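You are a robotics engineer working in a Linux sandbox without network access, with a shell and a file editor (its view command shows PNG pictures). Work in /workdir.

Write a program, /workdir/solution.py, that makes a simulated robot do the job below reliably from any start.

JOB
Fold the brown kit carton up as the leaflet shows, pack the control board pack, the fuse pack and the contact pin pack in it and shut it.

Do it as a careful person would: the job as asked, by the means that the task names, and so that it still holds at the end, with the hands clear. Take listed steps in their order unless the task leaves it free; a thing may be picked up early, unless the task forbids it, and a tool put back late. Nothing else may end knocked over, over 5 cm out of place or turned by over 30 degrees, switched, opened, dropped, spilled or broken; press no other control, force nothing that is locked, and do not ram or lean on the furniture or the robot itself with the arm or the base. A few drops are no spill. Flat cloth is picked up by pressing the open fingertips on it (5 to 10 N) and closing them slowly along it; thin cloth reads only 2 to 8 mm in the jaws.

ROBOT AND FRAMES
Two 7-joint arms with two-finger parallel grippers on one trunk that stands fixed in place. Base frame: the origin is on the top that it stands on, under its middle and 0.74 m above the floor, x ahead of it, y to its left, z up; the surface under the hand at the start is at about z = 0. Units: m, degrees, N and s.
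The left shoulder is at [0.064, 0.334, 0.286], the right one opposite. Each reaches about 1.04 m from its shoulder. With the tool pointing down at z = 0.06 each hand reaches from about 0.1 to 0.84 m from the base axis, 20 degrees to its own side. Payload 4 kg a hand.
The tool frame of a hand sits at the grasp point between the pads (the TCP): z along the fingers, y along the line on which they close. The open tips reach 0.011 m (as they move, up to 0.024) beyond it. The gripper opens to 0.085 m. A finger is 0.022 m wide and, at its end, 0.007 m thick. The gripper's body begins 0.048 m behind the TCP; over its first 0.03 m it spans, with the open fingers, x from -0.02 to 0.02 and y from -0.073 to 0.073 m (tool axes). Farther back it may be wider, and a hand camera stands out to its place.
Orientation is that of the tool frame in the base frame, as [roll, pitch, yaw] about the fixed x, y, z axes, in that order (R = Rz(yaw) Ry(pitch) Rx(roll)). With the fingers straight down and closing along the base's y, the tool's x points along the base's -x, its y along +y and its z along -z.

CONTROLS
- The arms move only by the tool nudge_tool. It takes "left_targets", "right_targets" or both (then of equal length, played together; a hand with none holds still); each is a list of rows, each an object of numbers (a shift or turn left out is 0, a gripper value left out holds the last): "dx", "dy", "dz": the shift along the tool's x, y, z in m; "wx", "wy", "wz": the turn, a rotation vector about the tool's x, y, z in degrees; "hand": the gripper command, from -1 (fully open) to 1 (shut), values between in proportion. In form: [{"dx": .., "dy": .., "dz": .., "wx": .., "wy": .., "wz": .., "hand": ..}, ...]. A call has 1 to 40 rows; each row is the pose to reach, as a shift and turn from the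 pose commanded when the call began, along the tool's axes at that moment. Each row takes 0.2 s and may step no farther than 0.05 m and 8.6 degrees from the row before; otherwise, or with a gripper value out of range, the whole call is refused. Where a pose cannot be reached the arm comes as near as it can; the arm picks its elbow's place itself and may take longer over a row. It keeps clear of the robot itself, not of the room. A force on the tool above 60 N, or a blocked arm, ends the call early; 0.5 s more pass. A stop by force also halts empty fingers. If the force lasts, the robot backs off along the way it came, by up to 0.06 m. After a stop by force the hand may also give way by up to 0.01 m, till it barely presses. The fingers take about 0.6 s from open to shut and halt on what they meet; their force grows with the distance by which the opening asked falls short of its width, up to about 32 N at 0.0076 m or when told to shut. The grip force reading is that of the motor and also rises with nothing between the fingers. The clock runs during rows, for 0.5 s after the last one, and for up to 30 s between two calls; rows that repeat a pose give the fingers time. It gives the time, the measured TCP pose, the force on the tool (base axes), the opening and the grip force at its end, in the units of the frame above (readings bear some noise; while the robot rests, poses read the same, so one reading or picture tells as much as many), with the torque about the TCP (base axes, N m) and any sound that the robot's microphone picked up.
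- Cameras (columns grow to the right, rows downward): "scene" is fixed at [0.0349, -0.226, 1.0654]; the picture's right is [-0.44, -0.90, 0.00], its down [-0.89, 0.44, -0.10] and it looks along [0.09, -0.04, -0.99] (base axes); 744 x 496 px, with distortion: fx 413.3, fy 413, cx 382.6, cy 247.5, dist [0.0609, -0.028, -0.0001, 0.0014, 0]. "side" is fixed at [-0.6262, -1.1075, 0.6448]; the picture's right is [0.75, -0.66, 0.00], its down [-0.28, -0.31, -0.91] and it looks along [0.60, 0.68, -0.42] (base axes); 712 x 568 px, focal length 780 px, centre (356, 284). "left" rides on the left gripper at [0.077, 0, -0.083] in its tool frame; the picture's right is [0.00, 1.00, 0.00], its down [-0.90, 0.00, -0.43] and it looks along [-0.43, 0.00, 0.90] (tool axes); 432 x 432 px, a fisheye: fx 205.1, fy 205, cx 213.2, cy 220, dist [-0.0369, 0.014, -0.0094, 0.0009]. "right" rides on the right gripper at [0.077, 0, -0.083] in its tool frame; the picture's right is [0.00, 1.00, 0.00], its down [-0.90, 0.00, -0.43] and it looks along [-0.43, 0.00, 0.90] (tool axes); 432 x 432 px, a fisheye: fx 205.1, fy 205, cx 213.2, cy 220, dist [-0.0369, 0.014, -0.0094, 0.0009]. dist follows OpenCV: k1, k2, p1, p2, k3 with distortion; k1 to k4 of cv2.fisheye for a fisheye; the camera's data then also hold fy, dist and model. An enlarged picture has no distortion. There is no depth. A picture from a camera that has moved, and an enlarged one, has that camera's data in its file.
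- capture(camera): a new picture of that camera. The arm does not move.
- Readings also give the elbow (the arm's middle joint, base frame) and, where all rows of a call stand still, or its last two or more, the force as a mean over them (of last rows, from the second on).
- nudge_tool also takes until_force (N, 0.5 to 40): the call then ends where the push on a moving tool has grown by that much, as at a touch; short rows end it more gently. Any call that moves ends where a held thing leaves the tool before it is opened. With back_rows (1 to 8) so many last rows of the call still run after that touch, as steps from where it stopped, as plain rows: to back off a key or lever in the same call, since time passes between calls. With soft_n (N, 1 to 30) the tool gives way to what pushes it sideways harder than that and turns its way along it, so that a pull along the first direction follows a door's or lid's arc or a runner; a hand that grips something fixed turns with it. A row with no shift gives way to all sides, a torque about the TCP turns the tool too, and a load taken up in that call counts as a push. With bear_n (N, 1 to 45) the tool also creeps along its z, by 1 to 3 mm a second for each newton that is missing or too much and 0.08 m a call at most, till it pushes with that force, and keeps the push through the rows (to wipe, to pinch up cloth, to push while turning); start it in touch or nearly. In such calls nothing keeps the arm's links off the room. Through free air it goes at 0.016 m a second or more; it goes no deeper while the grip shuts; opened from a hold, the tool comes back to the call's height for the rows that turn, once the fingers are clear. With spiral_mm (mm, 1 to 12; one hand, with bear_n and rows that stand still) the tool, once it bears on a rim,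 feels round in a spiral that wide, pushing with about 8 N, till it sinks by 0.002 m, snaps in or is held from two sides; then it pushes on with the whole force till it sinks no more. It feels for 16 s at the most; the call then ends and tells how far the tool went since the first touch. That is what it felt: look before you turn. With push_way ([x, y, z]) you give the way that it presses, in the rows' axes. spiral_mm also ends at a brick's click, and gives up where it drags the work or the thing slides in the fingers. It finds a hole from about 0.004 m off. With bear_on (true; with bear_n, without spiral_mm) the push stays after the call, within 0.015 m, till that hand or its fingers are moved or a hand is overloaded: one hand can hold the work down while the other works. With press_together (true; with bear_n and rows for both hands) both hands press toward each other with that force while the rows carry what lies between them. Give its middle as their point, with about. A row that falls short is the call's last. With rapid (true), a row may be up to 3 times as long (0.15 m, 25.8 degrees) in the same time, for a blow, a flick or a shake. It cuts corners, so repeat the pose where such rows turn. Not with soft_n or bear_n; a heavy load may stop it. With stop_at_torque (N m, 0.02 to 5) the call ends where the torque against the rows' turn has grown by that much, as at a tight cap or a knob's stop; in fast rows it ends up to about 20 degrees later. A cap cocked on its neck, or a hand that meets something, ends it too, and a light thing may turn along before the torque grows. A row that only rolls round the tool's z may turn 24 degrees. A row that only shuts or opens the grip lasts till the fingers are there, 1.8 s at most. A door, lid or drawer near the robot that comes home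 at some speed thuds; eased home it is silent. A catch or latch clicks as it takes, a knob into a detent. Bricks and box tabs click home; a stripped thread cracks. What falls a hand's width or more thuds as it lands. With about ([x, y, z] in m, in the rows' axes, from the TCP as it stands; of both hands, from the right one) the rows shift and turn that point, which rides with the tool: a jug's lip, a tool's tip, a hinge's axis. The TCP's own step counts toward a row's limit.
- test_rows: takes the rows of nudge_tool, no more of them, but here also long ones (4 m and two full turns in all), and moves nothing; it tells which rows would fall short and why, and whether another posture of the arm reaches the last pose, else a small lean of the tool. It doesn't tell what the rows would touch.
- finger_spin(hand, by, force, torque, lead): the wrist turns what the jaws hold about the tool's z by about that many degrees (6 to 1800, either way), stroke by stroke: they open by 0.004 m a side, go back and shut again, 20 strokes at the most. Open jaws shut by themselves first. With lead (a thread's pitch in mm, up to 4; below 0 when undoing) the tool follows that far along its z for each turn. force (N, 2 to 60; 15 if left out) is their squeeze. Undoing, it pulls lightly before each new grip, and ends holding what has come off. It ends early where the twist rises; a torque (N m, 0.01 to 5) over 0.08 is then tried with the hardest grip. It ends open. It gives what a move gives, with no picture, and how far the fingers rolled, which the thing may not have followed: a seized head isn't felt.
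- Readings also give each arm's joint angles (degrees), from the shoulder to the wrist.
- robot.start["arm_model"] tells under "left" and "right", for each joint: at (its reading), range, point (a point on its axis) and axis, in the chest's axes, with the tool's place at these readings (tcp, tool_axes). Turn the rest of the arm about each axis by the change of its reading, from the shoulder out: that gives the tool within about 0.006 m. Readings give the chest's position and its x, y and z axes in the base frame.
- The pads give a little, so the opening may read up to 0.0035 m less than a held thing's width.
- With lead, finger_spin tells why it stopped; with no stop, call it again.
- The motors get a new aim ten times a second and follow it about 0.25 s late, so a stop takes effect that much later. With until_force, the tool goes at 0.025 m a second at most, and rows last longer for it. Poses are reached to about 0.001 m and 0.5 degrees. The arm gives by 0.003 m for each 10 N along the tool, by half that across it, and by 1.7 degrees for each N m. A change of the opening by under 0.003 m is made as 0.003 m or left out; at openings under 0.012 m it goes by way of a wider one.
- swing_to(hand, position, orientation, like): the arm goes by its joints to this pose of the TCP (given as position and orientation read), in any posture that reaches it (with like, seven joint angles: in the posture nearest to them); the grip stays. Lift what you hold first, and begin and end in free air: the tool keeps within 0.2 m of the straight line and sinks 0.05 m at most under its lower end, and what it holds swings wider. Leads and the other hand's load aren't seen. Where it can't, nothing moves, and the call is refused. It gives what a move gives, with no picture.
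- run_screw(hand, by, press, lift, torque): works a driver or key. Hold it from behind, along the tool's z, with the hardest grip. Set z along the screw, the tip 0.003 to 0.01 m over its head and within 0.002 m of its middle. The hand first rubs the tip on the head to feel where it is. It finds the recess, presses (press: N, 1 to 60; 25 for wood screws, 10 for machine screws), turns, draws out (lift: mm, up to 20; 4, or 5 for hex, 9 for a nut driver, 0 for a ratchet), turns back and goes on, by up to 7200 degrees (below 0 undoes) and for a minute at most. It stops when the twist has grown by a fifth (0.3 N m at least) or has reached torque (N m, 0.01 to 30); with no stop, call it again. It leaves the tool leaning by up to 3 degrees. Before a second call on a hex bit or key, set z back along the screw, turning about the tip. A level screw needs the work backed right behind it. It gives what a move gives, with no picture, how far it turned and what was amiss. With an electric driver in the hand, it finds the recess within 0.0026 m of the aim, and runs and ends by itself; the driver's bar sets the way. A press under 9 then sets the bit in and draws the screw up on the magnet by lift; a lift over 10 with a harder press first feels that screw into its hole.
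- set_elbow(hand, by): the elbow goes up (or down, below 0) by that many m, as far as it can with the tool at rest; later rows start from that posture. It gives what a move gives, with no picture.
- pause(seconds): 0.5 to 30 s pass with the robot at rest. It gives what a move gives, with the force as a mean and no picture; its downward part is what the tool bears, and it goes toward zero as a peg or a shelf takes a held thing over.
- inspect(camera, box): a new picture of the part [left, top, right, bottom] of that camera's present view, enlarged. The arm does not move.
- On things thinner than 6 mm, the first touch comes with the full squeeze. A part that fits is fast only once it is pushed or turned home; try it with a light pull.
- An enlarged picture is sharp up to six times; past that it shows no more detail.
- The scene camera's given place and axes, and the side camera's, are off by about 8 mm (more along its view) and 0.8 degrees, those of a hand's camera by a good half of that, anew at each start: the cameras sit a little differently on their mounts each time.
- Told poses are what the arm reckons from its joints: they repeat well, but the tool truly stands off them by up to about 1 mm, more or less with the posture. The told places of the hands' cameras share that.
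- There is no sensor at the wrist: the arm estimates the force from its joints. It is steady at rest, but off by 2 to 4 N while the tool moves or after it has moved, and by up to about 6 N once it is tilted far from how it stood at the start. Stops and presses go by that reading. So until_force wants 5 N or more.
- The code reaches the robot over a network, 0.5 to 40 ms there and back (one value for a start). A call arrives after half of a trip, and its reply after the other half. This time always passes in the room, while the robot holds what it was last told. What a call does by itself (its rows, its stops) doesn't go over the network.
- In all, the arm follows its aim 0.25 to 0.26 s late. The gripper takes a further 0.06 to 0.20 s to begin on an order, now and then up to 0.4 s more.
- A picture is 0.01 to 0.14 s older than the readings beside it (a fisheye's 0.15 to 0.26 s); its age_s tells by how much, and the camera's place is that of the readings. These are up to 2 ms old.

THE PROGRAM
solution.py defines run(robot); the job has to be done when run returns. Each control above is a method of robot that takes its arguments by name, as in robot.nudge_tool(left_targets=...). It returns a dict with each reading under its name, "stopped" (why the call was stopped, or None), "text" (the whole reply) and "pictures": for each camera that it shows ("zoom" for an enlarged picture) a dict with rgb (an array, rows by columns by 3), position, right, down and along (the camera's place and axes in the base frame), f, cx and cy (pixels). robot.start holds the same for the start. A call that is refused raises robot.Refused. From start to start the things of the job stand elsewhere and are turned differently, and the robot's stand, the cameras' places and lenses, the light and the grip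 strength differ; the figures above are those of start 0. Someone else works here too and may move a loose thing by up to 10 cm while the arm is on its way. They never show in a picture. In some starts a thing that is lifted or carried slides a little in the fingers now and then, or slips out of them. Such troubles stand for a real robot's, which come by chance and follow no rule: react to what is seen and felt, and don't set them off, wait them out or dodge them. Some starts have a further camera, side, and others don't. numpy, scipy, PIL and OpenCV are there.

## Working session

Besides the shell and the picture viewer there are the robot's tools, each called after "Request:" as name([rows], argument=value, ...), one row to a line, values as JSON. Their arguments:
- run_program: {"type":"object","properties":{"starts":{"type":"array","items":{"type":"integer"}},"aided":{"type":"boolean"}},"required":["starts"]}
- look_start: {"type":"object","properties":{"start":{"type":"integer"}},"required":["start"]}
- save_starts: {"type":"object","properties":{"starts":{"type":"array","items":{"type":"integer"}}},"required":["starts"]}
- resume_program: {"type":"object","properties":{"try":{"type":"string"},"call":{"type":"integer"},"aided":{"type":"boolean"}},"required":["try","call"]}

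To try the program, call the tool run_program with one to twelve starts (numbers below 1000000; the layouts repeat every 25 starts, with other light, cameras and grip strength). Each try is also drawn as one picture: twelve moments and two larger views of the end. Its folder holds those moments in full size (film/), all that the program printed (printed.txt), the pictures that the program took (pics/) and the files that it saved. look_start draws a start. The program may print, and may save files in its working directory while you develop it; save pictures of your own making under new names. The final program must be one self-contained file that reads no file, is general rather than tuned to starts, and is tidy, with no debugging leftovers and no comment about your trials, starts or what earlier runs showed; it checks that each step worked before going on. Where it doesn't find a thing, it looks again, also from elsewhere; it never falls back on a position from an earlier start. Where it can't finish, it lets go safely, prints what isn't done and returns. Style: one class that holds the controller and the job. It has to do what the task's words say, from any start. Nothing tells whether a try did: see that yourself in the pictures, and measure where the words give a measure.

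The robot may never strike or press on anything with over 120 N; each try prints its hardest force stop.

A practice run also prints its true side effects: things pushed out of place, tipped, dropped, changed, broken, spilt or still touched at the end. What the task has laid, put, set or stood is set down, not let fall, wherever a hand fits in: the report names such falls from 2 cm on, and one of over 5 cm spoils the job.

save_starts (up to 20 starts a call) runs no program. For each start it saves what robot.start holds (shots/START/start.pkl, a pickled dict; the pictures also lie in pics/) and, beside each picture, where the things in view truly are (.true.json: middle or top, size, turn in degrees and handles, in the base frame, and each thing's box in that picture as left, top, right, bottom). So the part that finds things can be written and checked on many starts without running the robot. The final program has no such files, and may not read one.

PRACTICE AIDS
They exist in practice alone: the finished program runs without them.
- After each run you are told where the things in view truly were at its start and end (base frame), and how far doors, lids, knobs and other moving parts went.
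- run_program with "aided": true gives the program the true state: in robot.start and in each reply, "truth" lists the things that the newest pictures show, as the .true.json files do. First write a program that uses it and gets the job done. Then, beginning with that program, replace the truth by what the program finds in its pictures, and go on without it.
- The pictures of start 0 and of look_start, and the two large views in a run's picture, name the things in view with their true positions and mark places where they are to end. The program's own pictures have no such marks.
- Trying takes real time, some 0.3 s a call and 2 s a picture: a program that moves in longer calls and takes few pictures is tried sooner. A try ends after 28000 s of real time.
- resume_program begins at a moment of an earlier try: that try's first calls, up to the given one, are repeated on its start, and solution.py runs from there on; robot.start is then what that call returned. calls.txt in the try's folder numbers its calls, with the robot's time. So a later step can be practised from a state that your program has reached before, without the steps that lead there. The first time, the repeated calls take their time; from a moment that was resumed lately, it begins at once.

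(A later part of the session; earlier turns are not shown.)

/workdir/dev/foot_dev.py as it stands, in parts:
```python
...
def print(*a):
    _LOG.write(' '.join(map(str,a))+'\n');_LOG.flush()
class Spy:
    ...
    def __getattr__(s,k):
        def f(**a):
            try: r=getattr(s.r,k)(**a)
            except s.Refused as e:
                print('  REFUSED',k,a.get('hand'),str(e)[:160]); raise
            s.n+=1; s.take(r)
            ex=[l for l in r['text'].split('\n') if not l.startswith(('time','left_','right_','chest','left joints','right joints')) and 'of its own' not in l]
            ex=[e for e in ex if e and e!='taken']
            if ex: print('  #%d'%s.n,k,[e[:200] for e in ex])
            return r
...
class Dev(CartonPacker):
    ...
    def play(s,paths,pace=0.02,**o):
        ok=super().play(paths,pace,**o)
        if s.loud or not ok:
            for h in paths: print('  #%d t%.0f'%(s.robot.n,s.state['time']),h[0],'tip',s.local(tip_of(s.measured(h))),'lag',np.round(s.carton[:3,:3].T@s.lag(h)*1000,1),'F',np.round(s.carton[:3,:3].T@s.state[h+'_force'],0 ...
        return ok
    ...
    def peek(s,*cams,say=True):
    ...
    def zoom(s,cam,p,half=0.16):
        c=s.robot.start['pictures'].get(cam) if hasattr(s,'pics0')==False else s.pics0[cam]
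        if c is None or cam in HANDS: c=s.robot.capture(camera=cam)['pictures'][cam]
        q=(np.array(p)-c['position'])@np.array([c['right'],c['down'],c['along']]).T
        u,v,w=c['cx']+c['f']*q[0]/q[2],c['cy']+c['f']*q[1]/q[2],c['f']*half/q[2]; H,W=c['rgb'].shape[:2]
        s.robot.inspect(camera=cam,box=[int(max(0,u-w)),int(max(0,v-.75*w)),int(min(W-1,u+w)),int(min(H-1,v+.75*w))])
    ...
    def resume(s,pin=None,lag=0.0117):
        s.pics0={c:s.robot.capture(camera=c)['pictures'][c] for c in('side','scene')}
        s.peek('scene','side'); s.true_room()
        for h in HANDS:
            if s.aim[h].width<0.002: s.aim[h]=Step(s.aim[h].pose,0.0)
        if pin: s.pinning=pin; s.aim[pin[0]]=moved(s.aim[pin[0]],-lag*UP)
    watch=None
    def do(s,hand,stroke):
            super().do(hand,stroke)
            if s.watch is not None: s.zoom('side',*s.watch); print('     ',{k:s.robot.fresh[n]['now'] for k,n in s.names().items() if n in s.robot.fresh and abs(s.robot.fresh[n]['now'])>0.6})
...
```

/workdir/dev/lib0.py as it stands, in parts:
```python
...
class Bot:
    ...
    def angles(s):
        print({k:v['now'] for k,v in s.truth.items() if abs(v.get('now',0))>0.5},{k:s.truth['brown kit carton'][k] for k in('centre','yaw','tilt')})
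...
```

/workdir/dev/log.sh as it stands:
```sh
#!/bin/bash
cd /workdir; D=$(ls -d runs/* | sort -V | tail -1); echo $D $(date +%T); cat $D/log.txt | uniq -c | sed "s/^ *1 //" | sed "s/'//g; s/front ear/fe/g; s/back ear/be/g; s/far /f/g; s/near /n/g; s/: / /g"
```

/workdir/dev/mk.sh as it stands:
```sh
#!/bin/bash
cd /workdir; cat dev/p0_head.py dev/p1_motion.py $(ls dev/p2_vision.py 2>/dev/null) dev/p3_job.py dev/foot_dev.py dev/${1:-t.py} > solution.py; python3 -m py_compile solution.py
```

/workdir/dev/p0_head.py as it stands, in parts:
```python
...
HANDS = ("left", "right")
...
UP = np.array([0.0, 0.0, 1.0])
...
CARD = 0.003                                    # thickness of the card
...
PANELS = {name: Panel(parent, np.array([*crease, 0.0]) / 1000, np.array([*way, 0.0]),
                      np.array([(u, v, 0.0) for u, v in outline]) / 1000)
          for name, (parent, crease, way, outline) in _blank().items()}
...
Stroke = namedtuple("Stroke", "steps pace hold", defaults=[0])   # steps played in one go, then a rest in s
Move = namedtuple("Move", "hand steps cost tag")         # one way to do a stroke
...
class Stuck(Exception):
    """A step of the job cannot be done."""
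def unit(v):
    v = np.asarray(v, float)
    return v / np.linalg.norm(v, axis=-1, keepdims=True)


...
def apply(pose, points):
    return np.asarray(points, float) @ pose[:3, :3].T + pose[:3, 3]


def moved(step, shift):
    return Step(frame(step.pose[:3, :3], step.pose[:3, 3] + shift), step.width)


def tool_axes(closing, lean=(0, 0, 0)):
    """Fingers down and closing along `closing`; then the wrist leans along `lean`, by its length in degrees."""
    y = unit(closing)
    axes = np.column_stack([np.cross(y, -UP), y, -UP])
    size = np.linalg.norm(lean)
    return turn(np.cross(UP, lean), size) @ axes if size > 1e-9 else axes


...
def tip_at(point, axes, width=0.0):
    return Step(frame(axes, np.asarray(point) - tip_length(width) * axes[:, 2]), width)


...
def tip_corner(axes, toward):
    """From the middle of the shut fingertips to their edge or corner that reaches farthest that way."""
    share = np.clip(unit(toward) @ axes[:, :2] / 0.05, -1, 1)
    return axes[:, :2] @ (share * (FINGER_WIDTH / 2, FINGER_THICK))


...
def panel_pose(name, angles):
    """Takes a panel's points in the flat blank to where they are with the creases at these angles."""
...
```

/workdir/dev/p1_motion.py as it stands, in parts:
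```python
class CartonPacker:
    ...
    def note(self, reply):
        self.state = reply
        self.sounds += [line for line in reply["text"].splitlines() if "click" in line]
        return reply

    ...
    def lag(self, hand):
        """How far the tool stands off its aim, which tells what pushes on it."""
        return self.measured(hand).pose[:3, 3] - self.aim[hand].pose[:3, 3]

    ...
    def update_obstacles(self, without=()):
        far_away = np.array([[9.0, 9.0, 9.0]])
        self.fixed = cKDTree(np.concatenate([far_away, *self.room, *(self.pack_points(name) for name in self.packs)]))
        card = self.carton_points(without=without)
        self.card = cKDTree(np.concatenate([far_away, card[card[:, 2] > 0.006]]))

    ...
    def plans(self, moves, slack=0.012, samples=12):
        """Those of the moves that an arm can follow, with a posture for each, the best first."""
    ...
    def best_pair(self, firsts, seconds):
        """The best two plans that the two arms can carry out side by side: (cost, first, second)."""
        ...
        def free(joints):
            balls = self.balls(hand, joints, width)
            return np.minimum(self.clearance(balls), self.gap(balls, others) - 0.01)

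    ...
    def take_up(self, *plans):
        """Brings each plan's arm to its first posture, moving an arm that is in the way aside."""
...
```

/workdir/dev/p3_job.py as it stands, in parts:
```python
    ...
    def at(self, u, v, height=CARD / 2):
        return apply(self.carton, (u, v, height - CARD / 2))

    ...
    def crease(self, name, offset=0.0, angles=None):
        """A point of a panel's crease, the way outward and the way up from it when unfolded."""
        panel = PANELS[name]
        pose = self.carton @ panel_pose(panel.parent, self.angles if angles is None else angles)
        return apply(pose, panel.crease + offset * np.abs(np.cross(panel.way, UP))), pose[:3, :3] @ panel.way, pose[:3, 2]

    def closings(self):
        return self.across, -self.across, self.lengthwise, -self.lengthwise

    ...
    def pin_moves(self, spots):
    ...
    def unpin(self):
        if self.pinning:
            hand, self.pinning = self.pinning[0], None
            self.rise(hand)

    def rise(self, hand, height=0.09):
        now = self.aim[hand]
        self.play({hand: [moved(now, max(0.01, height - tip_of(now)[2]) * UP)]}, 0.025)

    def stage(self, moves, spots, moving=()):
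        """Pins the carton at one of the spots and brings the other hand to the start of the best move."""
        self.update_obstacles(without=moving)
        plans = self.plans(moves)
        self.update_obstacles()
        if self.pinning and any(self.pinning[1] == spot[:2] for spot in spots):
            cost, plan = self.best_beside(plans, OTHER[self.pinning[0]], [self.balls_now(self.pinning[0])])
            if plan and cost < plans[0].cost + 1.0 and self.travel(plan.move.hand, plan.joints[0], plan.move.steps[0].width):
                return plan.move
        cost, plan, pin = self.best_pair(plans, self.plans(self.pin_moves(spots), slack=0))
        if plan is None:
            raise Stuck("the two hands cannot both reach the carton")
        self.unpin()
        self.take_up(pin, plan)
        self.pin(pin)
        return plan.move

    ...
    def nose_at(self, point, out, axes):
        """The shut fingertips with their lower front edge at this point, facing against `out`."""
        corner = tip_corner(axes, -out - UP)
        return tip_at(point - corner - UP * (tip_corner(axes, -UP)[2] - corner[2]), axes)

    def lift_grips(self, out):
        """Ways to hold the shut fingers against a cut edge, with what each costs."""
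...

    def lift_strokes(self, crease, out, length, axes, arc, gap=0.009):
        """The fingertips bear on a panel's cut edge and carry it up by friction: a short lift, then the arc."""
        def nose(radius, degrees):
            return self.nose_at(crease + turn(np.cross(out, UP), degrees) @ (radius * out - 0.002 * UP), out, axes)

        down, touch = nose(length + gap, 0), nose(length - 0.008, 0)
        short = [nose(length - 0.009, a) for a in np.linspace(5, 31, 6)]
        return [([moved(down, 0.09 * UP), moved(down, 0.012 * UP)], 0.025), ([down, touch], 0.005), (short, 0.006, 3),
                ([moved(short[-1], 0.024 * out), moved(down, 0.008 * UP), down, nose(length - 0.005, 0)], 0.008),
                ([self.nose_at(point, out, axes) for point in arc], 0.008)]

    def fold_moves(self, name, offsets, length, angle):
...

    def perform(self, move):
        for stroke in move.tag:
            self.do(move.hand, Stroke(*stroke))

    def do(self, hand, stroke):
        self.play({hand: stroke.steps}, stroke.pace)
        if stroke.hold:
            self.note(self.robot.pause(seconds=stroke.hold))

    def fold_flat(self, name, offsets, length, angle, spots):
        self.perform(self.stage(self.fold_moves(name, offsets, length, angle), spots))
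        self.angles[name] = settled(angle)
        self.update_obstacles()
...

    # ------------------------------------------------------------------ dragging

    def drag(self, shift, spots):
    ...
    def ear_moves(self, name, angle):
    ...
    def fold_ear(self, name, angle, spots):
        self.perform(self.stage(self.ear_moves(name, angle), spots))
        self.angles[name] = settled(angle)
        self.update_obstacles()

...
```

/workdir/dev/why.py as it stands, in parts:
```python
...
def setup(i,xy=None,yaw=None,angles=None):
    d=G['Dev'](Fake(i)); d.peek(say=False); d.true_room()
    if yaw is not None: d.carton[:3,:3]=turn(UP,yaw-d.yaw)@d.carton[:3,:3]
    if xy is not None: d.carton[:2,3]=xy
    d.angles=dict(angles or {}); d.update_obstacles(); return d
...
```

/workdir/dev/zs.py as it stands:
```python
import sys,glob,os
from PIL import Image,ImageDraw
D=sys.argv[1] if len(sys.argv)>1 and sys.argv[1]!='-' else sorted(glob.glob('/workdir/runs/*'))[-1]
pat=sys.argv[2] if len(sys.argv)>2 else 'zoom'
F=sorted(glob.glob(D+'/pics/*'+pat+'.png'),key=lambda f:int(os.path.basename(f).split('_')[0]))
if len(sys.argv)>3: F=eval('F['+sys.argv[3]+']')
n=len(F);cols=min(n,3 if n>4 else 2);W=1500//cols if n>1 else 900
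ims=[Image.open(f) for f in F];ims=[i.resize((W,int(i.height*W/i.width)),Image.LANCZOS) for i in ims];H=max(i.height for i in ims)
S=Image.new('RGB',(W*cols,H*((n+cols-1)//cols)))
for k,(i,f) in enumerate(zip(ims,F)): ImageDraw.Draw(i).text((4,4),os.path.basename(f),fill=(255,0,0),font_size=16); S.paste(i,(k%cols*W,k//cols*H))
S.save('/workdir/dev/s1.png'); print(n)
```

View /workdir/dev/s1.png

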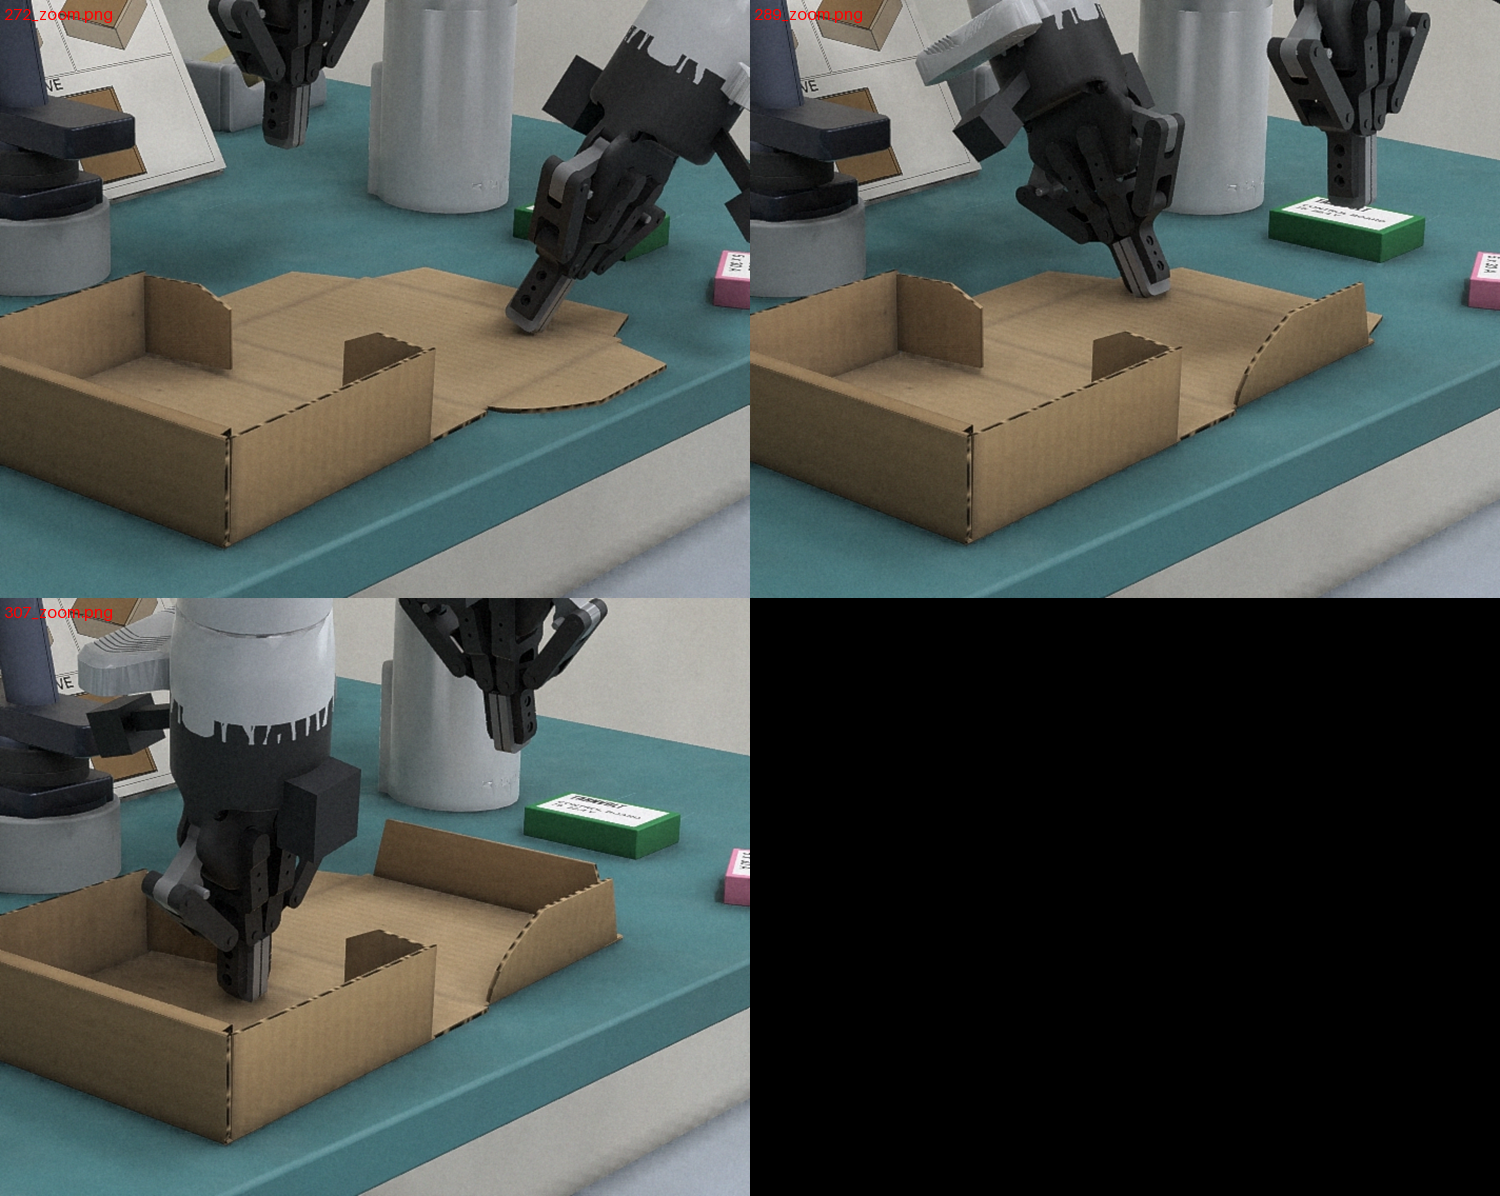

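```bash
cd /workdir; tail -12 runs/046_start5/calls.txt; python3 - <<'E'
p='dev/p3_job.py'; s=open(p).read()
s=s.replace('''    def perform(self, move):
        for stroke in move.tag:
            self.do(move.hand, Stroke(*stroke))

    def do(self, hand, stroke):
        self.play({hand: stroke.steps}, stroke.pace)
        if stroke.hold:
            self.note(self.robot.pause(seconds=stroke.hold))

    def fold_flat(self, name, offsets, length, angle, spots):
        self.perform(self.stage(self.fold_moves(name, offsets, length, angle), spots))
''','''    def perform(self, hand, strokes, shift=0.0):
        for stroke in strokes:
            self.do(hand, Stroke(*stroke), shift)

    def do(self, hand, stroke, shift=0.0):
        self.play({hand: [moved(step, shift) for step in stroke.steps]}, stroke.pace)
        if stroke.hold:
            self.note(self.robot.pause(seconds=stroke.hold))

    def lift(self, move, out):
        """Plays a move that begins with lift strokes. The edge is found by feel, and must come along."""
        hand, (approach, touch, short, again, *rest) = move.hand, move.tag
        self.perform(hand, [approach])
        shift = np.zeros(3)
        for wanted in (0.0055, 0.0065, 0.005, 0.0075):
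            self.perform(hand, [touch], shift)
            for _ in range(5):
                missing = wanted - self.lag(hand) @ out
                if abs(missing) < 0.001:
                    break
                shift = shift - 1.2 * missing * out
                self.play({hand: [moved(touch[0][-1], shift)]}, 0.005)
            self.perform(hand, [short], shift)
            if self.lag(hand) @ out > 0.0025:
                self.carton[:3, 3] += shift - 0.0025 * out
                return self.perform(hand, [again, *rest], shift)
            self.play({hand: [moved(step, shift) for step in again[0][:2]]})
        self.rise(hand)
        raise Stuck("the edge of a panel does not come up")

    def fold_flat(self, name, offsets, length, angle, spots):
        self.lift(self.stage(self.fold_moves(name, offsets, length, angle), spots), self.crease(name)[1])
''')
s=s.replace("self.perform(self.stage(self.ear_moves(name, angle), spots))","move = self.stage(self.ear_moves(name, angle), spots)\n        self.perform(move.hand, move.tag)")
open(p,'w').write(s)
p='dev/foot_dev.py'; s=open(p).read()
s=s.replace("def do(s,hand,stroke):\n            super().do(hand,stroke)","def do(s,hand,stroke,*a):\n            super().do(hand,stroke,*a)")
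open(p,'w').write(s)
E
cat > dev/t.py <<'E'
def trial(d):
    d.resume(('right',(0,0.05)),0.0115); d.loud=True; d.angles['far wing']=85.6; d.update_obstacles()
    for name,s in (('near wing',1),):
        d.fold_flat(name,(0,),0.040,150,[(s*0.045,0.21,0),(s*0.055,0.175,0.3)])
        d.peek('scene','side'); d.zoom('side',d.at(0,0.15,0.03),0.2)
E
dev/mk.sh
```

```text
241 485.3 s nudge_tool
242 486.8 s nudge_tool
243 488.7 s nudge_tool
244 490.4 s nudge_tool
245 494.0 s pause
246 496.1 s nudge_tool
247 502.0 s nudge_tool
248 509.5 s pause
249 512.0 s nudge_tool
250 512.1 s capture
251 512.1 s capture
252 512.2 s inspect
```

Request:
resume_program(try="runs/046_start5", call=249, aided=true)

```text
start 5: the program ran to its end; ended at 545 s after 23 calls; force stops 2, the hardest at 66 N; side effects: kit lid is still touched; picture: runs/047_start5/film.png
truly, at the start (base frame, m): brown kit carton middle [0.224, -0.134, 0.002], turned -3.0 degrees; control board pack middle [0.197, 0.263, 0.01], turned 39.0 degrees; brown kit carton inside top [0.224, -0.132, 0.003], turned -3.0 degrees; fuse pack middle [0.318, 0.268, 0.009], turned -61.0 degrees; contact pin pack middle [0.278, -0.442, 0.009], turned 5.0 degrees; brown kit carton right lid wing middle [0.34, 0.059, 0.002], turned to 0.0 degrees (shut 90.0, open 0.0); brown kit carton right back ear middle [0.344, -0.04, 0.002], turned to 0.0 degrees (shut 90.0, open 0.0); brown kit carton right front ear middle [0.333, -0.243, 0.002], turned to -0.0 degrees (shut 90.0, open 0.0); brown kit carton right side middle [0.339, -0.14, 0.002], turned to 0.0 degrees (shut 90.0, open 0.0); brown kit carton lid middle [0.234, 0.062, 0.002], turned to 0.0 degrees (shut 90.0, open 0.0); brown kit carton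 back wall middle [0.229, -0.034, 0.002], turned to -0.0 degrees (shut 90.0, open 0.0); brown kit carton lid flap middle [0.239, 0.153, 0.002], turned to 0.0 degrees (shut 90.0, open 0.0); brown kit carton inner wall middle [0.215, -0.289, 0.002], turned to 0.0 degrees (shut 90.0, open 0.0); brown kit carton wall top middle [0.217, -0.262, 0.002], turned to -0.0 degrees (shut 90.0, open 0.0); brown kit carton front wall middle [0.218, -0.235, 0.002], turned to -0.0 degrees (shut 90.0, open 0.0); brown kit carton left lid wing middle [0.129, 0.071, 0.002], turned to 0.0 degrees (shut 90.0, open 0.0)
truly, at the end (base frame, m): brown kit carton middle [0.258, -0.126, 0.002], turned 6.0 degrees; control board pack middle [0.197, 0.314, 0.01], turned 4.0 degrees; brown kit carton inside top [0.257, -0.125, 0.003], turned 6.0 degrees; fuse pack middle [0.332, 0.285, 0.009], turned -63.0 degrees; contact pin pack middle [0.278, -0.442, 0.009], turned 5.0 degrees; brown kit carton right lid wing middle [0.342, 0.083, 0.002], turned to 0.4 degrees (shut 90.0, open 0.0); brown kit carton lid middle [0.237, 0.069, 0.001], turned to 0.1 degrees (shut 90.0, open 0.0); brown kit carton back wall middle [0.247, -0.026, 0.002], turned to -0.1 degrees (shut 90.0, open 0.0); brown kit carton right back ear middle [0.315, -0.044, 0.026], turned to 83.1 degrees (shut 90.0, open 0.0); brown kit carton left lid wing middle [0.149, 0.063, 0.02], turned to 84.8 degrees (shut 90.0, open 0.0); brown kit carton lid flap middle [0.23, 0.138, 0.021], turned to 94.0 degrees (shut 90.0, open 0.0); brown kit carton left back ear middle [0.185, -0.057, 0.026], turned to 83.1 degrees (shut 90.0, open 0.0); brown kit carton right side middle [0.349, -0.117, 0.026], turned to 88.7 degrees (shut 90.0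, open 0.0); brown kit carton left side middle [0.166, -0.136, 0.026], turned to 88.7 degrees (shut 90.0, open 0.0); brown kit carton right front ear middle [0.328, -0.193, 0.026], turned to 89.6 degrees (shut 90.0, open 0.0); brown kit carton inner wall middle [0.265, -0.196, 0.027], turned to 99.1 degrees (shut 90.0, open 0.0)
truly, parts that move: brown kit carton right lid wing turns from 90 (shut) to 0 (open) degrees: 0 at the start, 0 to 0.4 on the way, 0.4 at the end; brown kit carton right back ear turns from 90 (shut) to 0 (open) degrees: 0 at the start, 0 to 83.4 on the way, 83.1 at the end; brown kit carton right front ear turns from 90 (shut) to 0 (open) degrees: -0 at the start, -0 to 89.6 on the way, 89.6 at the end; brown kit carton right side turns from 90 (shut) to 0 (open) degrees: 0 at the start, 0 to 88.8 on the way, 88.7 at the end; brown kit carton lid turns from 90 (shut) to 0 (open) degrees: 0 at the start, -0.6 to 2.1 on the way, 0.1 at the end; brown kit carton back wall turns from 90 (shut) to 0 (open) degrees: -0 at the start, -0.1 to 1.8 on the way, -0.1 at the end; brown kit carton lid flap turns from 90 (shut) to 0 (open) degrees: 0 at the start, 0 to 158.9 on the way, 94 at the end; brown kit carton inner wall turns from 90 (shut) to 0 (open) degrees: 0 at the start, 0 to 99.1 on the way, 99.1 at the end
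```

```bash
cd /workdir; dev/log.sh; tail -4 runs/047*/calls.txt
```

```text
runs/047_start5 11:46:38
#4 t502 TRUE [ 0.256 -0.126] 6.1 {front 89.5, rim 80.0, inner 99.0, flap 94.1, fside 88.8, ffe 89.6, fbe 83.2, nside 88.7, nbe 83.1}
  #5 nudge_tool [stops so far 2, the hardest at 66 N]
  #5 t506 r tip [-5.1 63.6 89.2] lag [ 0.2  1.4 -0.8] F [ 1. -0. -1.] w 0.0 
  #6 swing_to [stops so far 2, the hardest at 66 N]
  #7 swing_to [stops so far 2, the hardest at 66 N]
  #8 swing_to [stops so far 2, the hardest at 66 N]
  #9 swing_to [stops so far 2, the hardest at 66 N]
  #10 nudge_tool [stops so far 2, the hardest at 66 N]
  #10 t516 l tip [ 45.  181.3  21.5] lag [-0.2  0.4  0.1] F [1. 0. 0.] w 0.0 
  #11 nudge_tool [stops so far 2, the hardest at 66 N]
  #11 t518 l tip [ 45.  181.1   6.6] lag [-0.2  0.1 11.1] F [ 0.  3. 26.] w 0.0 
#11 stage right [-0.24, -0.0, -0.97, -0.0, 1.0, -0.0] [ 63.  32. -17. 108.  -6.  47. 112.] pin (left, (0.055, 0.175)) [-0.35, 0.35, -0.87, -0.0, -1.0, -0.0] F [0.0, 2.7, 26.4] 23s
  #12 nudge_tool [stops so far 2, the hardest at 66 N]
  #12 t520 r tip [-147.   210.    13.8] lag [-0.3  0.1 -0.5] F [-1.  0.  0.] w 0.0 
  #13 nudge_tool [stops so far 2, the hardest at 66 N]
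  #13 t521 r tip [-136.6  209.8    2.8] lag [-6.6 -0.1  0.4] F [-12.   1.   4.] w 0.0 
  #14 nudge_tool [stops so far 2, the hardest at 66 N]
  #14 t522 r tip [-136.6  209.8    2.8] lag [-5.3 -0.1  0.4] F [-10.   1.   2.] w 0.0 
  #15 nudge_tool [stops so far 2, the hardest at 66 N]
  #15 t524 r tip [-133.4  209.1   16.7] lag [-6.4 -0.7 -2. ] F [-10.   2.  -2.] w 0.0 
  #16 pause [stops so far 2, the hardest at 66 N]
  #17 nudge_tool [stops so far 2, the hardest at 66 N]
  #17 t530 r tip [-137.4  210.     2.8] lag [-2.2  0.   0.5] F [-5.  2.  2.] w 0.0 
  #18 nudge_tool [stops so far 2, the hardest at 66 N]
  #18 t535 r tip [-73.7 210.3  22.8] lag [0.3 0.3 1.7] F [-1.  1.  4.] w 0.0 
  #19 pause [stops so far 2, the hardest at 66 N]
  #20 nudge_tool [stops so far 2, the hardest at 66 N]
  #20 t545 r tip [-101.3  209.3   95.4] lag [ 0.4 -0.6  0.1] F [ 0.  2. -1.] w 0.0 
#22 t545 TRUE [ 0.258  -0.1263] 6.0 {inner 99.1, flap 94.0, fside 88.7, ffe 89.6, fbe 83.1, nside 88.7, nbe 83.1, nwing 84.8}
269 544.8 s nudge_tool
270 544.9 s capture
271 544.9 s capture
272 545.0 s inspect
```

```bash
cd /workdir; python3 - <<'E'
p='dev/p3_job.py'; s=open(p).read()
s=s.replace('''    def stage(self, moves, spots, moving=()):''','''    def rim_pins(self):
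        """The fingertips, leaning outward, bear on the outer edge of the rim and leave the opening free."""
        moves, out = [], -self.lengthwise
        for u, hand, closing, lean in product((0, -0.04, 0.04), HANDS, self.closings(), (25, 38)):
            axes = tool_axes(closing, lean * out)
            inward = tip_corner(axes, -out)
            down = tip_at(self.at(u, -0.078, 0.051) - inward + 0.005 * unit(inward), axes)
            moves.append(Move(hand, [moved(down, 0.05 * UP), down], 10 * abs(u) + lean / 50, (u, -0.078)))
        return moves

    def stage(self, moves, spots, moving=()):''')
s=s.replace('''    # ------------------------------------------------------------------ dragging
''','''    # ------------------------------------------------------------------ the back wall and the lid

    def on_lid(self, back, lid, reach):
        """The point of the lid's outer face this far from its crease."""
        return apply(self.carton @ panel_pose("lid", {"back": back, "lid": lid}), PANELS["lid"].crease + (0, reach, -CARD / 2))

    def lid_moves(self):
        """Shut fingers lift the lid by the corner that its flap makes, and stand the back wall up with it."""
        moves, out = [], self.lengthwise
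        path = [(0, a) for a in range(3, 30, 3)] + list(np.linspace((0, 30), (90, 20), 22))
        arc = [self.on_lid(back, lid, np.interp(back + lid, (40, 90), (0.1356, 0.128))) for back, lid in path]
        for hand, (axes, cost) in product(HANDS, self.lift_grips(out)):
            strokes = self.lift_strokes(self.crease("lid")[0], out, 0.1446, axes, arc, rise=22)
            strokes[-1] = (strokes[-1][0], 0.012, 5)
            back = strokes[-1][0][:11:-3]
            strokes.append((back + [moved(back[-1], 0.03 * out), moved(back[-1], 0.03 * out + 0.08 * UP)], 0.025))
            moves.append(Move(hand, sum((stroke[0] for stroke in strokes), []), cost, strokes))
        return moves

    def shut_moves(self):
        moves, out = [], self.lengthwise
        path = [*np.linspace((40, 3), (90, 20), 8), *np.linspace((90, 27), (90, 69), 7), *np.linspace((90, 72), (90, 90), 7)]
        for hand, closing, lean in product(HANDS, self.closings(), (4, 16)):
            axes = tool_axes(closing, lean * out)
            arc = [self.nose_at(self.on_lid(back, lid, np.interp(back + lid, (43, 90), (0.15, 0.12))), out, axes) for back, lid in path]
            arc[0] = moved(arc[0], 0.02 * out)
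            strokes = [([moved(arc[0], 0.09 * UP), arc[0]], 0.025), (arc[:8], 0.015), (arc[8:15], 0.012), *[([step], 0.004) for step in arc[15:]],
                       ([moved(arc[-1], -0.004 * UP)], 0.003, 5), ([moved(arc[-1], 0.01 * UP)], 0.003), ([moved(arc[-1], 0.08 * UP)], 0.02)]
            moves.append(Move(hand, sum((stroke[0] for stroke in strokes), []), lean / 40, strokes))
        return moves

    # ------------------------------------------------------------------ dragging
''')
s=s.replace("def lift_strokes(self, crease, out, length, axes, arc, gap=0.009):","def lift_strokes(self, crease, out, length, axes, arc, gap=0.009, rise=31):").replace("np.linspace(5, 31, 6)","np.linspace(rise / 6, rise, 6)")
s=s.replace("self.plans(self.pin_moves(spots), slack=0))\n        if plan is None","self.plans(self.pin_moves(spots), slack=0))\n        if plan is None")
open(p,'w').write(s)
p='dev/foot_dev.py'; s=open(p).read()
s=s.replace("if e and e!='taken']","if e and e!='taken' and 'stops so far' not in e]")
open(p,'w').write(s)
E
cat > dev/t.py <<'E'
LID=('back','lid','flap','far wing','near wing')
def trial(d):
    d.resume(('right',(0,0.05)),0.0115); d.loud=False
    for name,s in (('near wing',1),('far wing',-1)):
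        d.fold_flat(name,(0,),0.040,155,[(s*0.045,0.21,0),(s*0.055,0.175,0.3)])
        d.peek('scene','side')
    d.loud=True; d.watch=(d.at(0,0.05,0.08),0.2)
    d.lift(d.stage(d.lid_moves(),[(0,-0.02,0),(0,0.02,0.3)],LID),d.lengthwise)
    d.angles.update(back=50,lid=10); d.peek('scene','side')
    d.update_obstacles(without=LID); P=d.plans(d.shut_moves()); Q=d.plans(d.rim_pins(),slack=0.005); d.update_obstacles()
    c,plan,pin=d.best_pair(P,Q); print(len(P),len(Q),c)
    d.unpin(); d.take_up(pin,plan); d.pin(pin,0.007)
    d.watch=(d.at(0,-0.01,0.05),0.14)
    d.perform(plan.move.hand,plan.move.tag); d.unpin(); d.robot.pause(seconds=5); d.peek('scene','side'); d.zoom('side',*d.watch)
E
dev/mk.sh; cat > /tmp/w.py <<'E'
import sys; sys.path.insert(0,'/workdir/dev')
from why import *
A={'far side':89,'near side':89,'front':90,'rim':80,'inner':99,'flap':95,'far wing':87,'near wing':87,**{e+' '+k+' ear':88 for e in('far','near') for k in('front','back')}}
for yc in (-0.02,-0.126,-0.2):
  d=setup(5,(0.256,yc),6,A); d.packs={}; d.room=[]; d.update_obstacles(without=LID)
  P=d.plans(d.lid_moves()); d.update_obstacles(); Q=d.plans(d.pin_moves([(0,-0.02,0),(0,0.02,0.3)]),slack=0); c,p,q=d.best_pair(P,Q); print(yc,len(P),len(Q),c,p and (p.move.hand,p.move.cost,q.move.tag))
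  d.angles.update(back=50,lid=10);d.update_obstacles(without=LID); P=d.plans(d.shut_moves()); Q=d.plans(d.rim_pins(),slack=0.005); c,p,q=d.best_pair(P,Q); print(yc,len(P),len(Q),c,p and (p.move.hand,p.move.cost,q.move.tag,q.move.cost))
E
python3 /tmp/w.py
```

```text
-0.02 93 629 inf None
-0.02 27 90 inf None
-0.126 124 570 4.647614065409669 ('left', 0.1, (0, -0.02))
-0.126 45 45 5.218733647266938 ('left', 0.4, (0.04, -0.078), 1.1600000000000001)
-0.2 129 480 3.9357782753290103 ('left', 0.1, (0, -0.02))
-0.2 36 36 3.5098064714875292 ('left', 0.4, (0.04, -0.078), 1.1600000000000001)
```

Request:
resume_program(try="runs/046_start5", call=249, aided=true)

```text
start 5: the program ran to its end; ended at 687 s after 114 calls; force stops 0; side effects: none; picture: runs/048_start5/film.png
truly, at the start (base frame, m): brown kit carton middle [0.224, -0.134, 0.002], turned -3.0 degrees; control board pack middle [0.197, 0.263, 0.01], turned 39.0 degrees; brown kit carton inside top [0.224, -0.132, 0.003], turned -3.0 degrees; fuse pack middle [0.318, 0.268, 0.009], turned -61.0 degrees; contact pin pack middle [0.278, -0.442, 0.009], turned 5.0 degrees; brown kit carton right lid wing middle [0.34, 0.059, 0.002], turned to 0.0 degrees (shut 90.0, open 0.0); brown kit carton right back ear middle [0.344, -0.04, 0.002], turned to 0.0 degrees (shut 90.0, open 0.0); brown kit carton right front ear middle [0.333, -0.243, 0.002], turned to -0.0 degrees (shut 90.0, open 0.0); brown kit carton right side middle [0.339, -0.14, 0.002], turned to 0.0 degrees (shut 90.0, open 0.0); brown kit carton lid middle [0.234, 0.062, 0.002], turned to 0.0 degrees (shut 90.0, open 0.0); brown kit carton back wall middle [0.229, -0.034, 0.002], turned to -0.0 degrees (shut 90.0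, open 0.0); brown kit carton lid flap middle [0.239, 0.153, 0.002], turned to 0.0 degrees (shut 90.0, open 0.0); brown kit carton inner wall middle [0.215, -0.289, 0.002], turned to 0.0 degrees (shut 90.0, open 0.0); brown kit carton wall top middle [0.217, -0.262, 0.002], turned to -0.0 degrees (shut 90.0, open 0.0); brown kit carton front wall middle [0.218, -0.235, 0.002], turned to -0.0 degrees (shut 90.0, open 0.0); brown kit carton left lid wing middle [0.129, 0.071, 0.002], turned to 0.0 degrees (shut 90.0, open 0.0)
truly, at the end (base frame, m): brown kit carton middle [0.257, -0.127, 0.002], turned 7.0 degrees; control board pack middle [0.197, 0.314, 0.01], turned 4.0 degrees; fuse pack middle [0.332, 0.285, 0.009], turned -63.0 degrees; contact pin pack middle [0.278, -0.442, 0.009], turned 5.0 degrees; brown kit carton wall top middle [0.265, -0.2, 0.05], turned to 79.6 degrees (shut 90.0, open 0.0); brown kit carton right front ear middle [0.328, -0.192, 0.026], turned to 89.6 degrees (shut 90.0, open 0.0); brown kit carton front wall middle [0.266, -0.203, 0.026], turned to 89.5 degrees (shut 90.0, open 0.0); brown kit carton inner wall middle [0.265, -0.196, 0.027], turned to 99.4 degrees (shut 90.0, open 0.0); brown kit carton right side middle [0.349, -0.116, 0.026], turned to 88.7 degrees (shut 90.0, open 0.0); brown kit carton left side middle [0.166, -0.137, 0.026], turned to 88.7 degrees (shut 90.0, open 0.0); brown kit carton left back ear middle [0.184, -0.058, 0.026], turned to 83.0 degrees (shut 90.0, open 0.0); brown kit carton right back ear middle [0.313, -0.043, 0.026], turned to 83.1 degrees (shut 90.0, open 0.0); brown kit carton back wall middle [0.246, -0.026, 0.002], turned to -0.0 degrees (shut 90.0, open 0.0); brown kit carton lid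 middle [0.235, 0.067, 0.016], turned to 11.3 degrees (shut 90.0, open 0.0); brown kit carton left lid wing middle [0.148, 0.057, 0.034], turned to 88.5 degrees (shut 90.0, open 0.0); brown kit carton right lid wing middle [0.322, 0.076, 0.034], turned to 88.8 degrees (shut 90.0, open 0.0)
truly, parts that move: brown kit carton right lid wing turns from 90 (shut) to 0 (open) degrees: 0 at the start, 0 to 150.6 on the way, 88.8 at the end; brown kit carton right back ear turns from 90 (shut) to 0 (open) degrees: 0 at the start, 0 to 83.2 on the way, 83.1 at the end; brown kit carton right front ear turns from 90 (shut) to 0 (open) degrees: -0 at the start, -0 to 89.7 on the way, 89.6 at the end; brown kit carton right side turns from 90 (shut) to 0 (open) degrees: 0 at the start, 0 to 88.8 on the way, 88.7 at the end; brown kit carton lid turns from 90 (shut) to 0 (open) degrees: 0 at the start, -0.2 to 13.6 on the way, 11.3 at the end; brown kit carton back wall turns from 90 (shut) to 0 (open) degrees: -0 at the start, -0.2 to 0.2 on the way, -0 at the end; brown kit carton lid flap turns from 90 (shut) to 0 (open) degrees: 0 at the start, 0 to 98.4 on the way, 93.9 at the end; brown kit carton inner wall turns from 90 (shut) to 0 (open) degrees: 0 at the start, 0 to 99.4 on the way, 99.4 at the end
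```

```bash
cd /workdir; dev/log.sh | sed 's/fside.*nbe [0-9.]*//; s/front 89.., //'; python3 dev/zs.py - zoom -12:
```

```text
runs/048_start5 11:57:23
#4 t502 TRUE [ 0.256 -0.126] 6.1 {rim 80.0, inner 99.0, flap 94.1, }
#10 stage right [-0.24, -0.0, -0.97, -0.0, 1.0, -0.0] [ 65.  31. -14. 108.  -8.  47. 115.] pin (left, (0.055, 0.175)) [-0.5, 0.0, -0.87, 1.0, 0.0, -1.0] F [-1.4, 4.0, 26.8] 19s
#20 t541 TRUE [ 0.258  -0.1266] 6.0 {rim 79.9, inner 99.1, flap 94.0, , nwing 88.6}
     12   REFUSED swing_to left it found no way there; nothing moved
#30 stage right [0.07, -0.0, -1.0, 0.0, -1.0, 0.0] [ 57.  40.   3.  87.   1.  51. -49.] pin (left, (-0.055, 0.175)) [0.35, 0.35, -0.87, 0.0, -1.0, -0.0] F [-1.2, 1.9, 31.4] 43s
#41 t596 TRUE [ 0.2581 -0.1261] 6.1 {inner 99.1, flap 94.0, , nwing 88.5}
  #42 t600 l tip [-44.8 180.7  90. ] lag [0.1 0.2 0. ] F [ 0. -0.  2.] w 0.0 
  #46 t608 r tip [ -5.8 -10.7  21.4] lag [-0.  -0.6 -0.1] F [ 1. -1. -1.] w 0.0 
  #47 t609 r tip [ -5.9 -10.4   6.6] lag [-0.1 -0.3 11.1] F [ 1. -2. 32.] w 0.0 
#47 stage left [0.0, 0.07, -1.0, 1.0, 0.0, 0.0] [  51.   13.    3.  136.    3.   33. -146.] pin (right, (0, -0.02)) [-0.35, 0.35, -0.87, -1.0, -0.0, 0.0] F [1.0, -1.5, 31.7] 30s
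  #48 t611 l tip [ -0.5 289.4  12. ] lag [-0.4  0.4 -0.1] F [ 1. -1. -0.] w 0.0 
      {rim 79.9, inner 99.2, flap 94.0, }
  #50 t613 l tip [ -0.5 279.5   1. ] lag [-0.4  7.1  0.9] F [ 4. 12.  7.] w 0.0 
      {rim 79.8, inner 99.2, flap 98.4, }
  #52 t614 l tip [ -0.6 279.4   0.9] lag [-0.5  5.2  0.8] F [2. 9. 6.] w 0.0 
  #53 t616 l tip [ -1.6 271.2  50.1] lag [-1.4  7.  -1. ] F [ 2. 11.  4.] w 0.0 
      {rim 79.8, inner 99.2, lid 13.6, flap 98.4, }
  #56 t623 l tip [ -0.3 279.5   1. ] lag [-0.3  1.9  0.9] F [1. 3. 5.] w 0.0 
      {rim 79.8, inner 99.2, flap 97.5, }
  #59 t632 l tip [ -0.4  47.4 170.9] lag [-0.3 -0.4  0. ] F [ 0. -0.  0.] w 0.0 
      {rim 79.8, inner 99.2, lid 11.2, }
  #62 t642 l tip [ -0.  269.5 181.9] lag [-0.   0.4  0.5] F [ 0. -1.  0.] w 0.0 
      {rim 79.8, inner 99.2, flap 93.9, }
#65 t642 TRUE [ 0.2572 -0.127 ] 6.2 {rim 79.8, inner 99.2, flap 93.9, }
46 45 5.112146574314719
  #66 t644 r tip [-4.6 -9.5 90.4] lag [ 0.1 -0.1  0.4] F [ 0.  0. -1.] w 0.0 
  #69 t654 r tip [ 40.2 -83.   58.9] lag [ 0.3 -0.4 -0.4] F [ 2. -2. -1.] w 0.0 
  #70 t656 r tip [ 39.9 -83.2  45.1] lag [-0.  -0.7  4.7] F [ 1. -4. 13.] w 0.0 
  #71 t657 l tip [ -0.4 250.4 135.4] lag [-0.4 -0.4  0.1] F [-1. -0.  0.] w 0.0 
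      {rim 79.7, inner 99.3, lid 11.2, flap 93.9, fside 88.7, ffe 89.7, fwing 88.9, nside 88.7, nfe 89.7, nwing 88.5}
  #73 t661 l tip [ -0.   43.4 164.4] lag [ 0.  -0.4 -0.1] F [0. 1. 1.] w 0.0 
      {rim 79.7, inner 99.3, lid 11.2, }
  #75 t664 l tip [ -0.2 -28.1  95.2] lag [-0.1 -0.  -0.4] F [-0. -1.  0.] w 0.0 
      {rim 79.7, inner 99.3, lid 11.2, }
  #77 t665 l tip [  0.3 -30.2  89.8] lag [0.2 0.1 0.1] F [-1. -1.  1.] w 0.0 
      {rim 79.7, inner 99.3, lid 11.2, }
  #79 t666 l tip [ -0.6 -32.2  83.2] lag [-0.6 -0.1 -0.5] F [-0. -1.  0.] w 0.0 
      {rim 79.7, inner 99.3, lid 11.2, }
  #81 t667 l tip [ -0.5 -33.8  77.9] lag [-0.5 -0.1  0.3] F [ 0. -0.  1.] w 0.0 
      {rim 79.7, inner 99.3, lid 11.2, }
  #83 t668 l tip [  0.  -35.1  70.8] lag [ 0.  -0.2 -0.6] F [-1. -0.  0.] w 0.0 
      {rim 79.7, inner 99.3, lid 11.2, }
  #85 t669 l tip [ -0.  -35.4  65.4] lag [-0.   0.4  0.2] F [-1.  0.  1.] w 0.0 
      {rim 79.7, inner 99.3, lid 11.2, }
  #87 t670 l tip [ -0.1 -36.5  58.8] lag [-0.1 -0.1 -0.2] F [-1.  0. -0.] w 0.0 
      {rim 79.7, inner 99.3, lid 11.2, }
  #89 t671 l tip [ -0.2 -36.2  52.1] lag [-0.1  0.4 -0.6] F [-0. -0.  0.] w 0.0 
      {rim 79.7, inner 99.3, lid 11.2, }
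  #91 t672 l tip [  0.  -36.8  48.7] lag [ 0.  -0.2  0. ] F [-1.  1.  0.] w 0.0 
      {rim 79.6, inner 99.4, lid 11.3, }
  #94 t679 l tip [ -0.  -36.6  62.5] lag [-0.1  0.  -0.2] F [-1. -0.  0.] w 0.0 
      {rim 79.6, inner 99.4, lid 11.3, }
  #96 t680 l tip [ -0.2 -36.3 133.2] lag [-0.2  0.3  0.5] F [-1. -1. -0.] w 0.0 
      {rim 79.6, inner 99.4, lid 11.3, }
  #98 t681 r tip [ 39.8 -82.5  90.3] lag [-0.2  0.3  0.4] F [ 0. -2. -3.] w 0.0 
#101 t681 TRUE [ 0.257  -0.1266] 6.7 {rim 79.6, inner 99.4, lid 11.3, }
12
```

```bash
cd /workdir; python3 dev/zs.py - zoom -24:-18
```

```text
2
```

View /workdir/dev/s1.png

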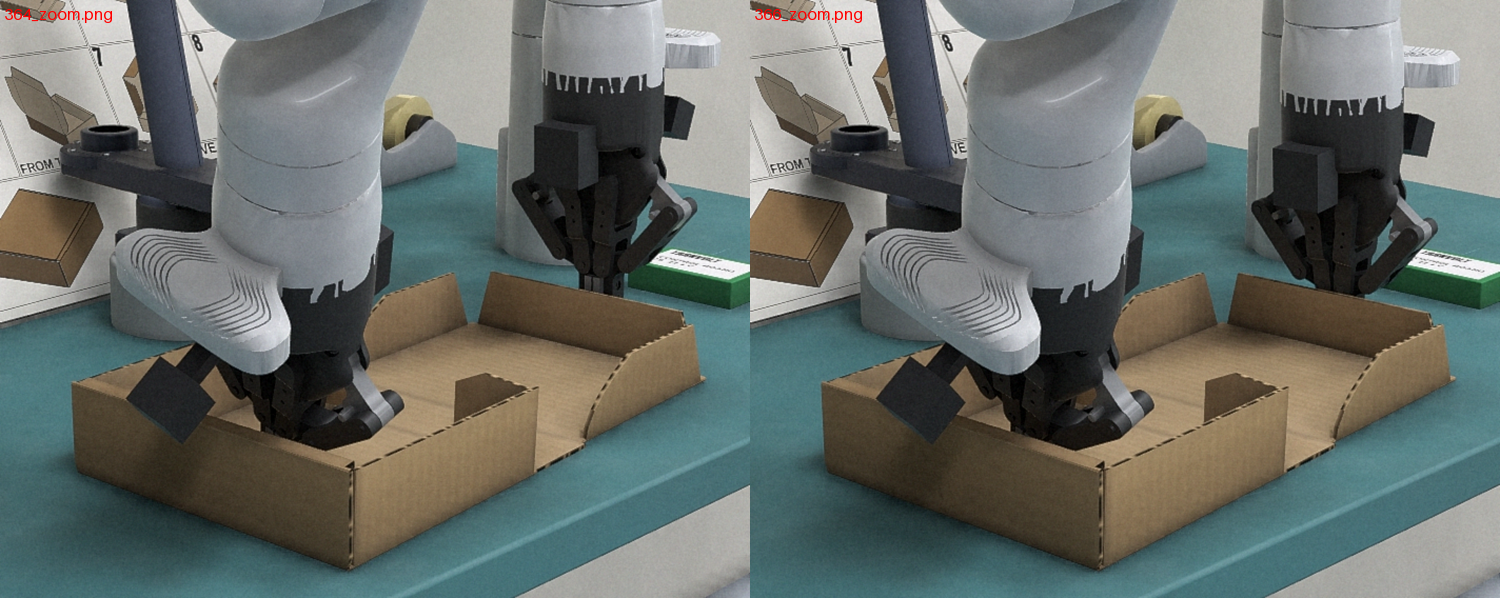

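```bash
cd /workdir; python3 - <<'E'
import glob,os
from PIL import Image
F=sorted(glob.glob('runs/048_start5/pics/*zoom.png'),key=lambda f:int(os.path.basename(f).split('_')[0]))[1:4]
S=Image.new('RGB',(1500,560))
for k,f in enumerate(F):
    i=Image.open(f); w,h=i.size; S.paste(i.crop((int(w*.6),int(h*.2),w,int(h*.8))).resize((500,560),Image.LANCZOS),(500*k,0))
S.save('dev/s1.png'); print(F)
E
```

```text
['runs/048_start5/pics/366_zoom.png', 'runs/048_start5/pics/370_zoom.png', 'runs/048_start5/pics/372_zoom.png']
```

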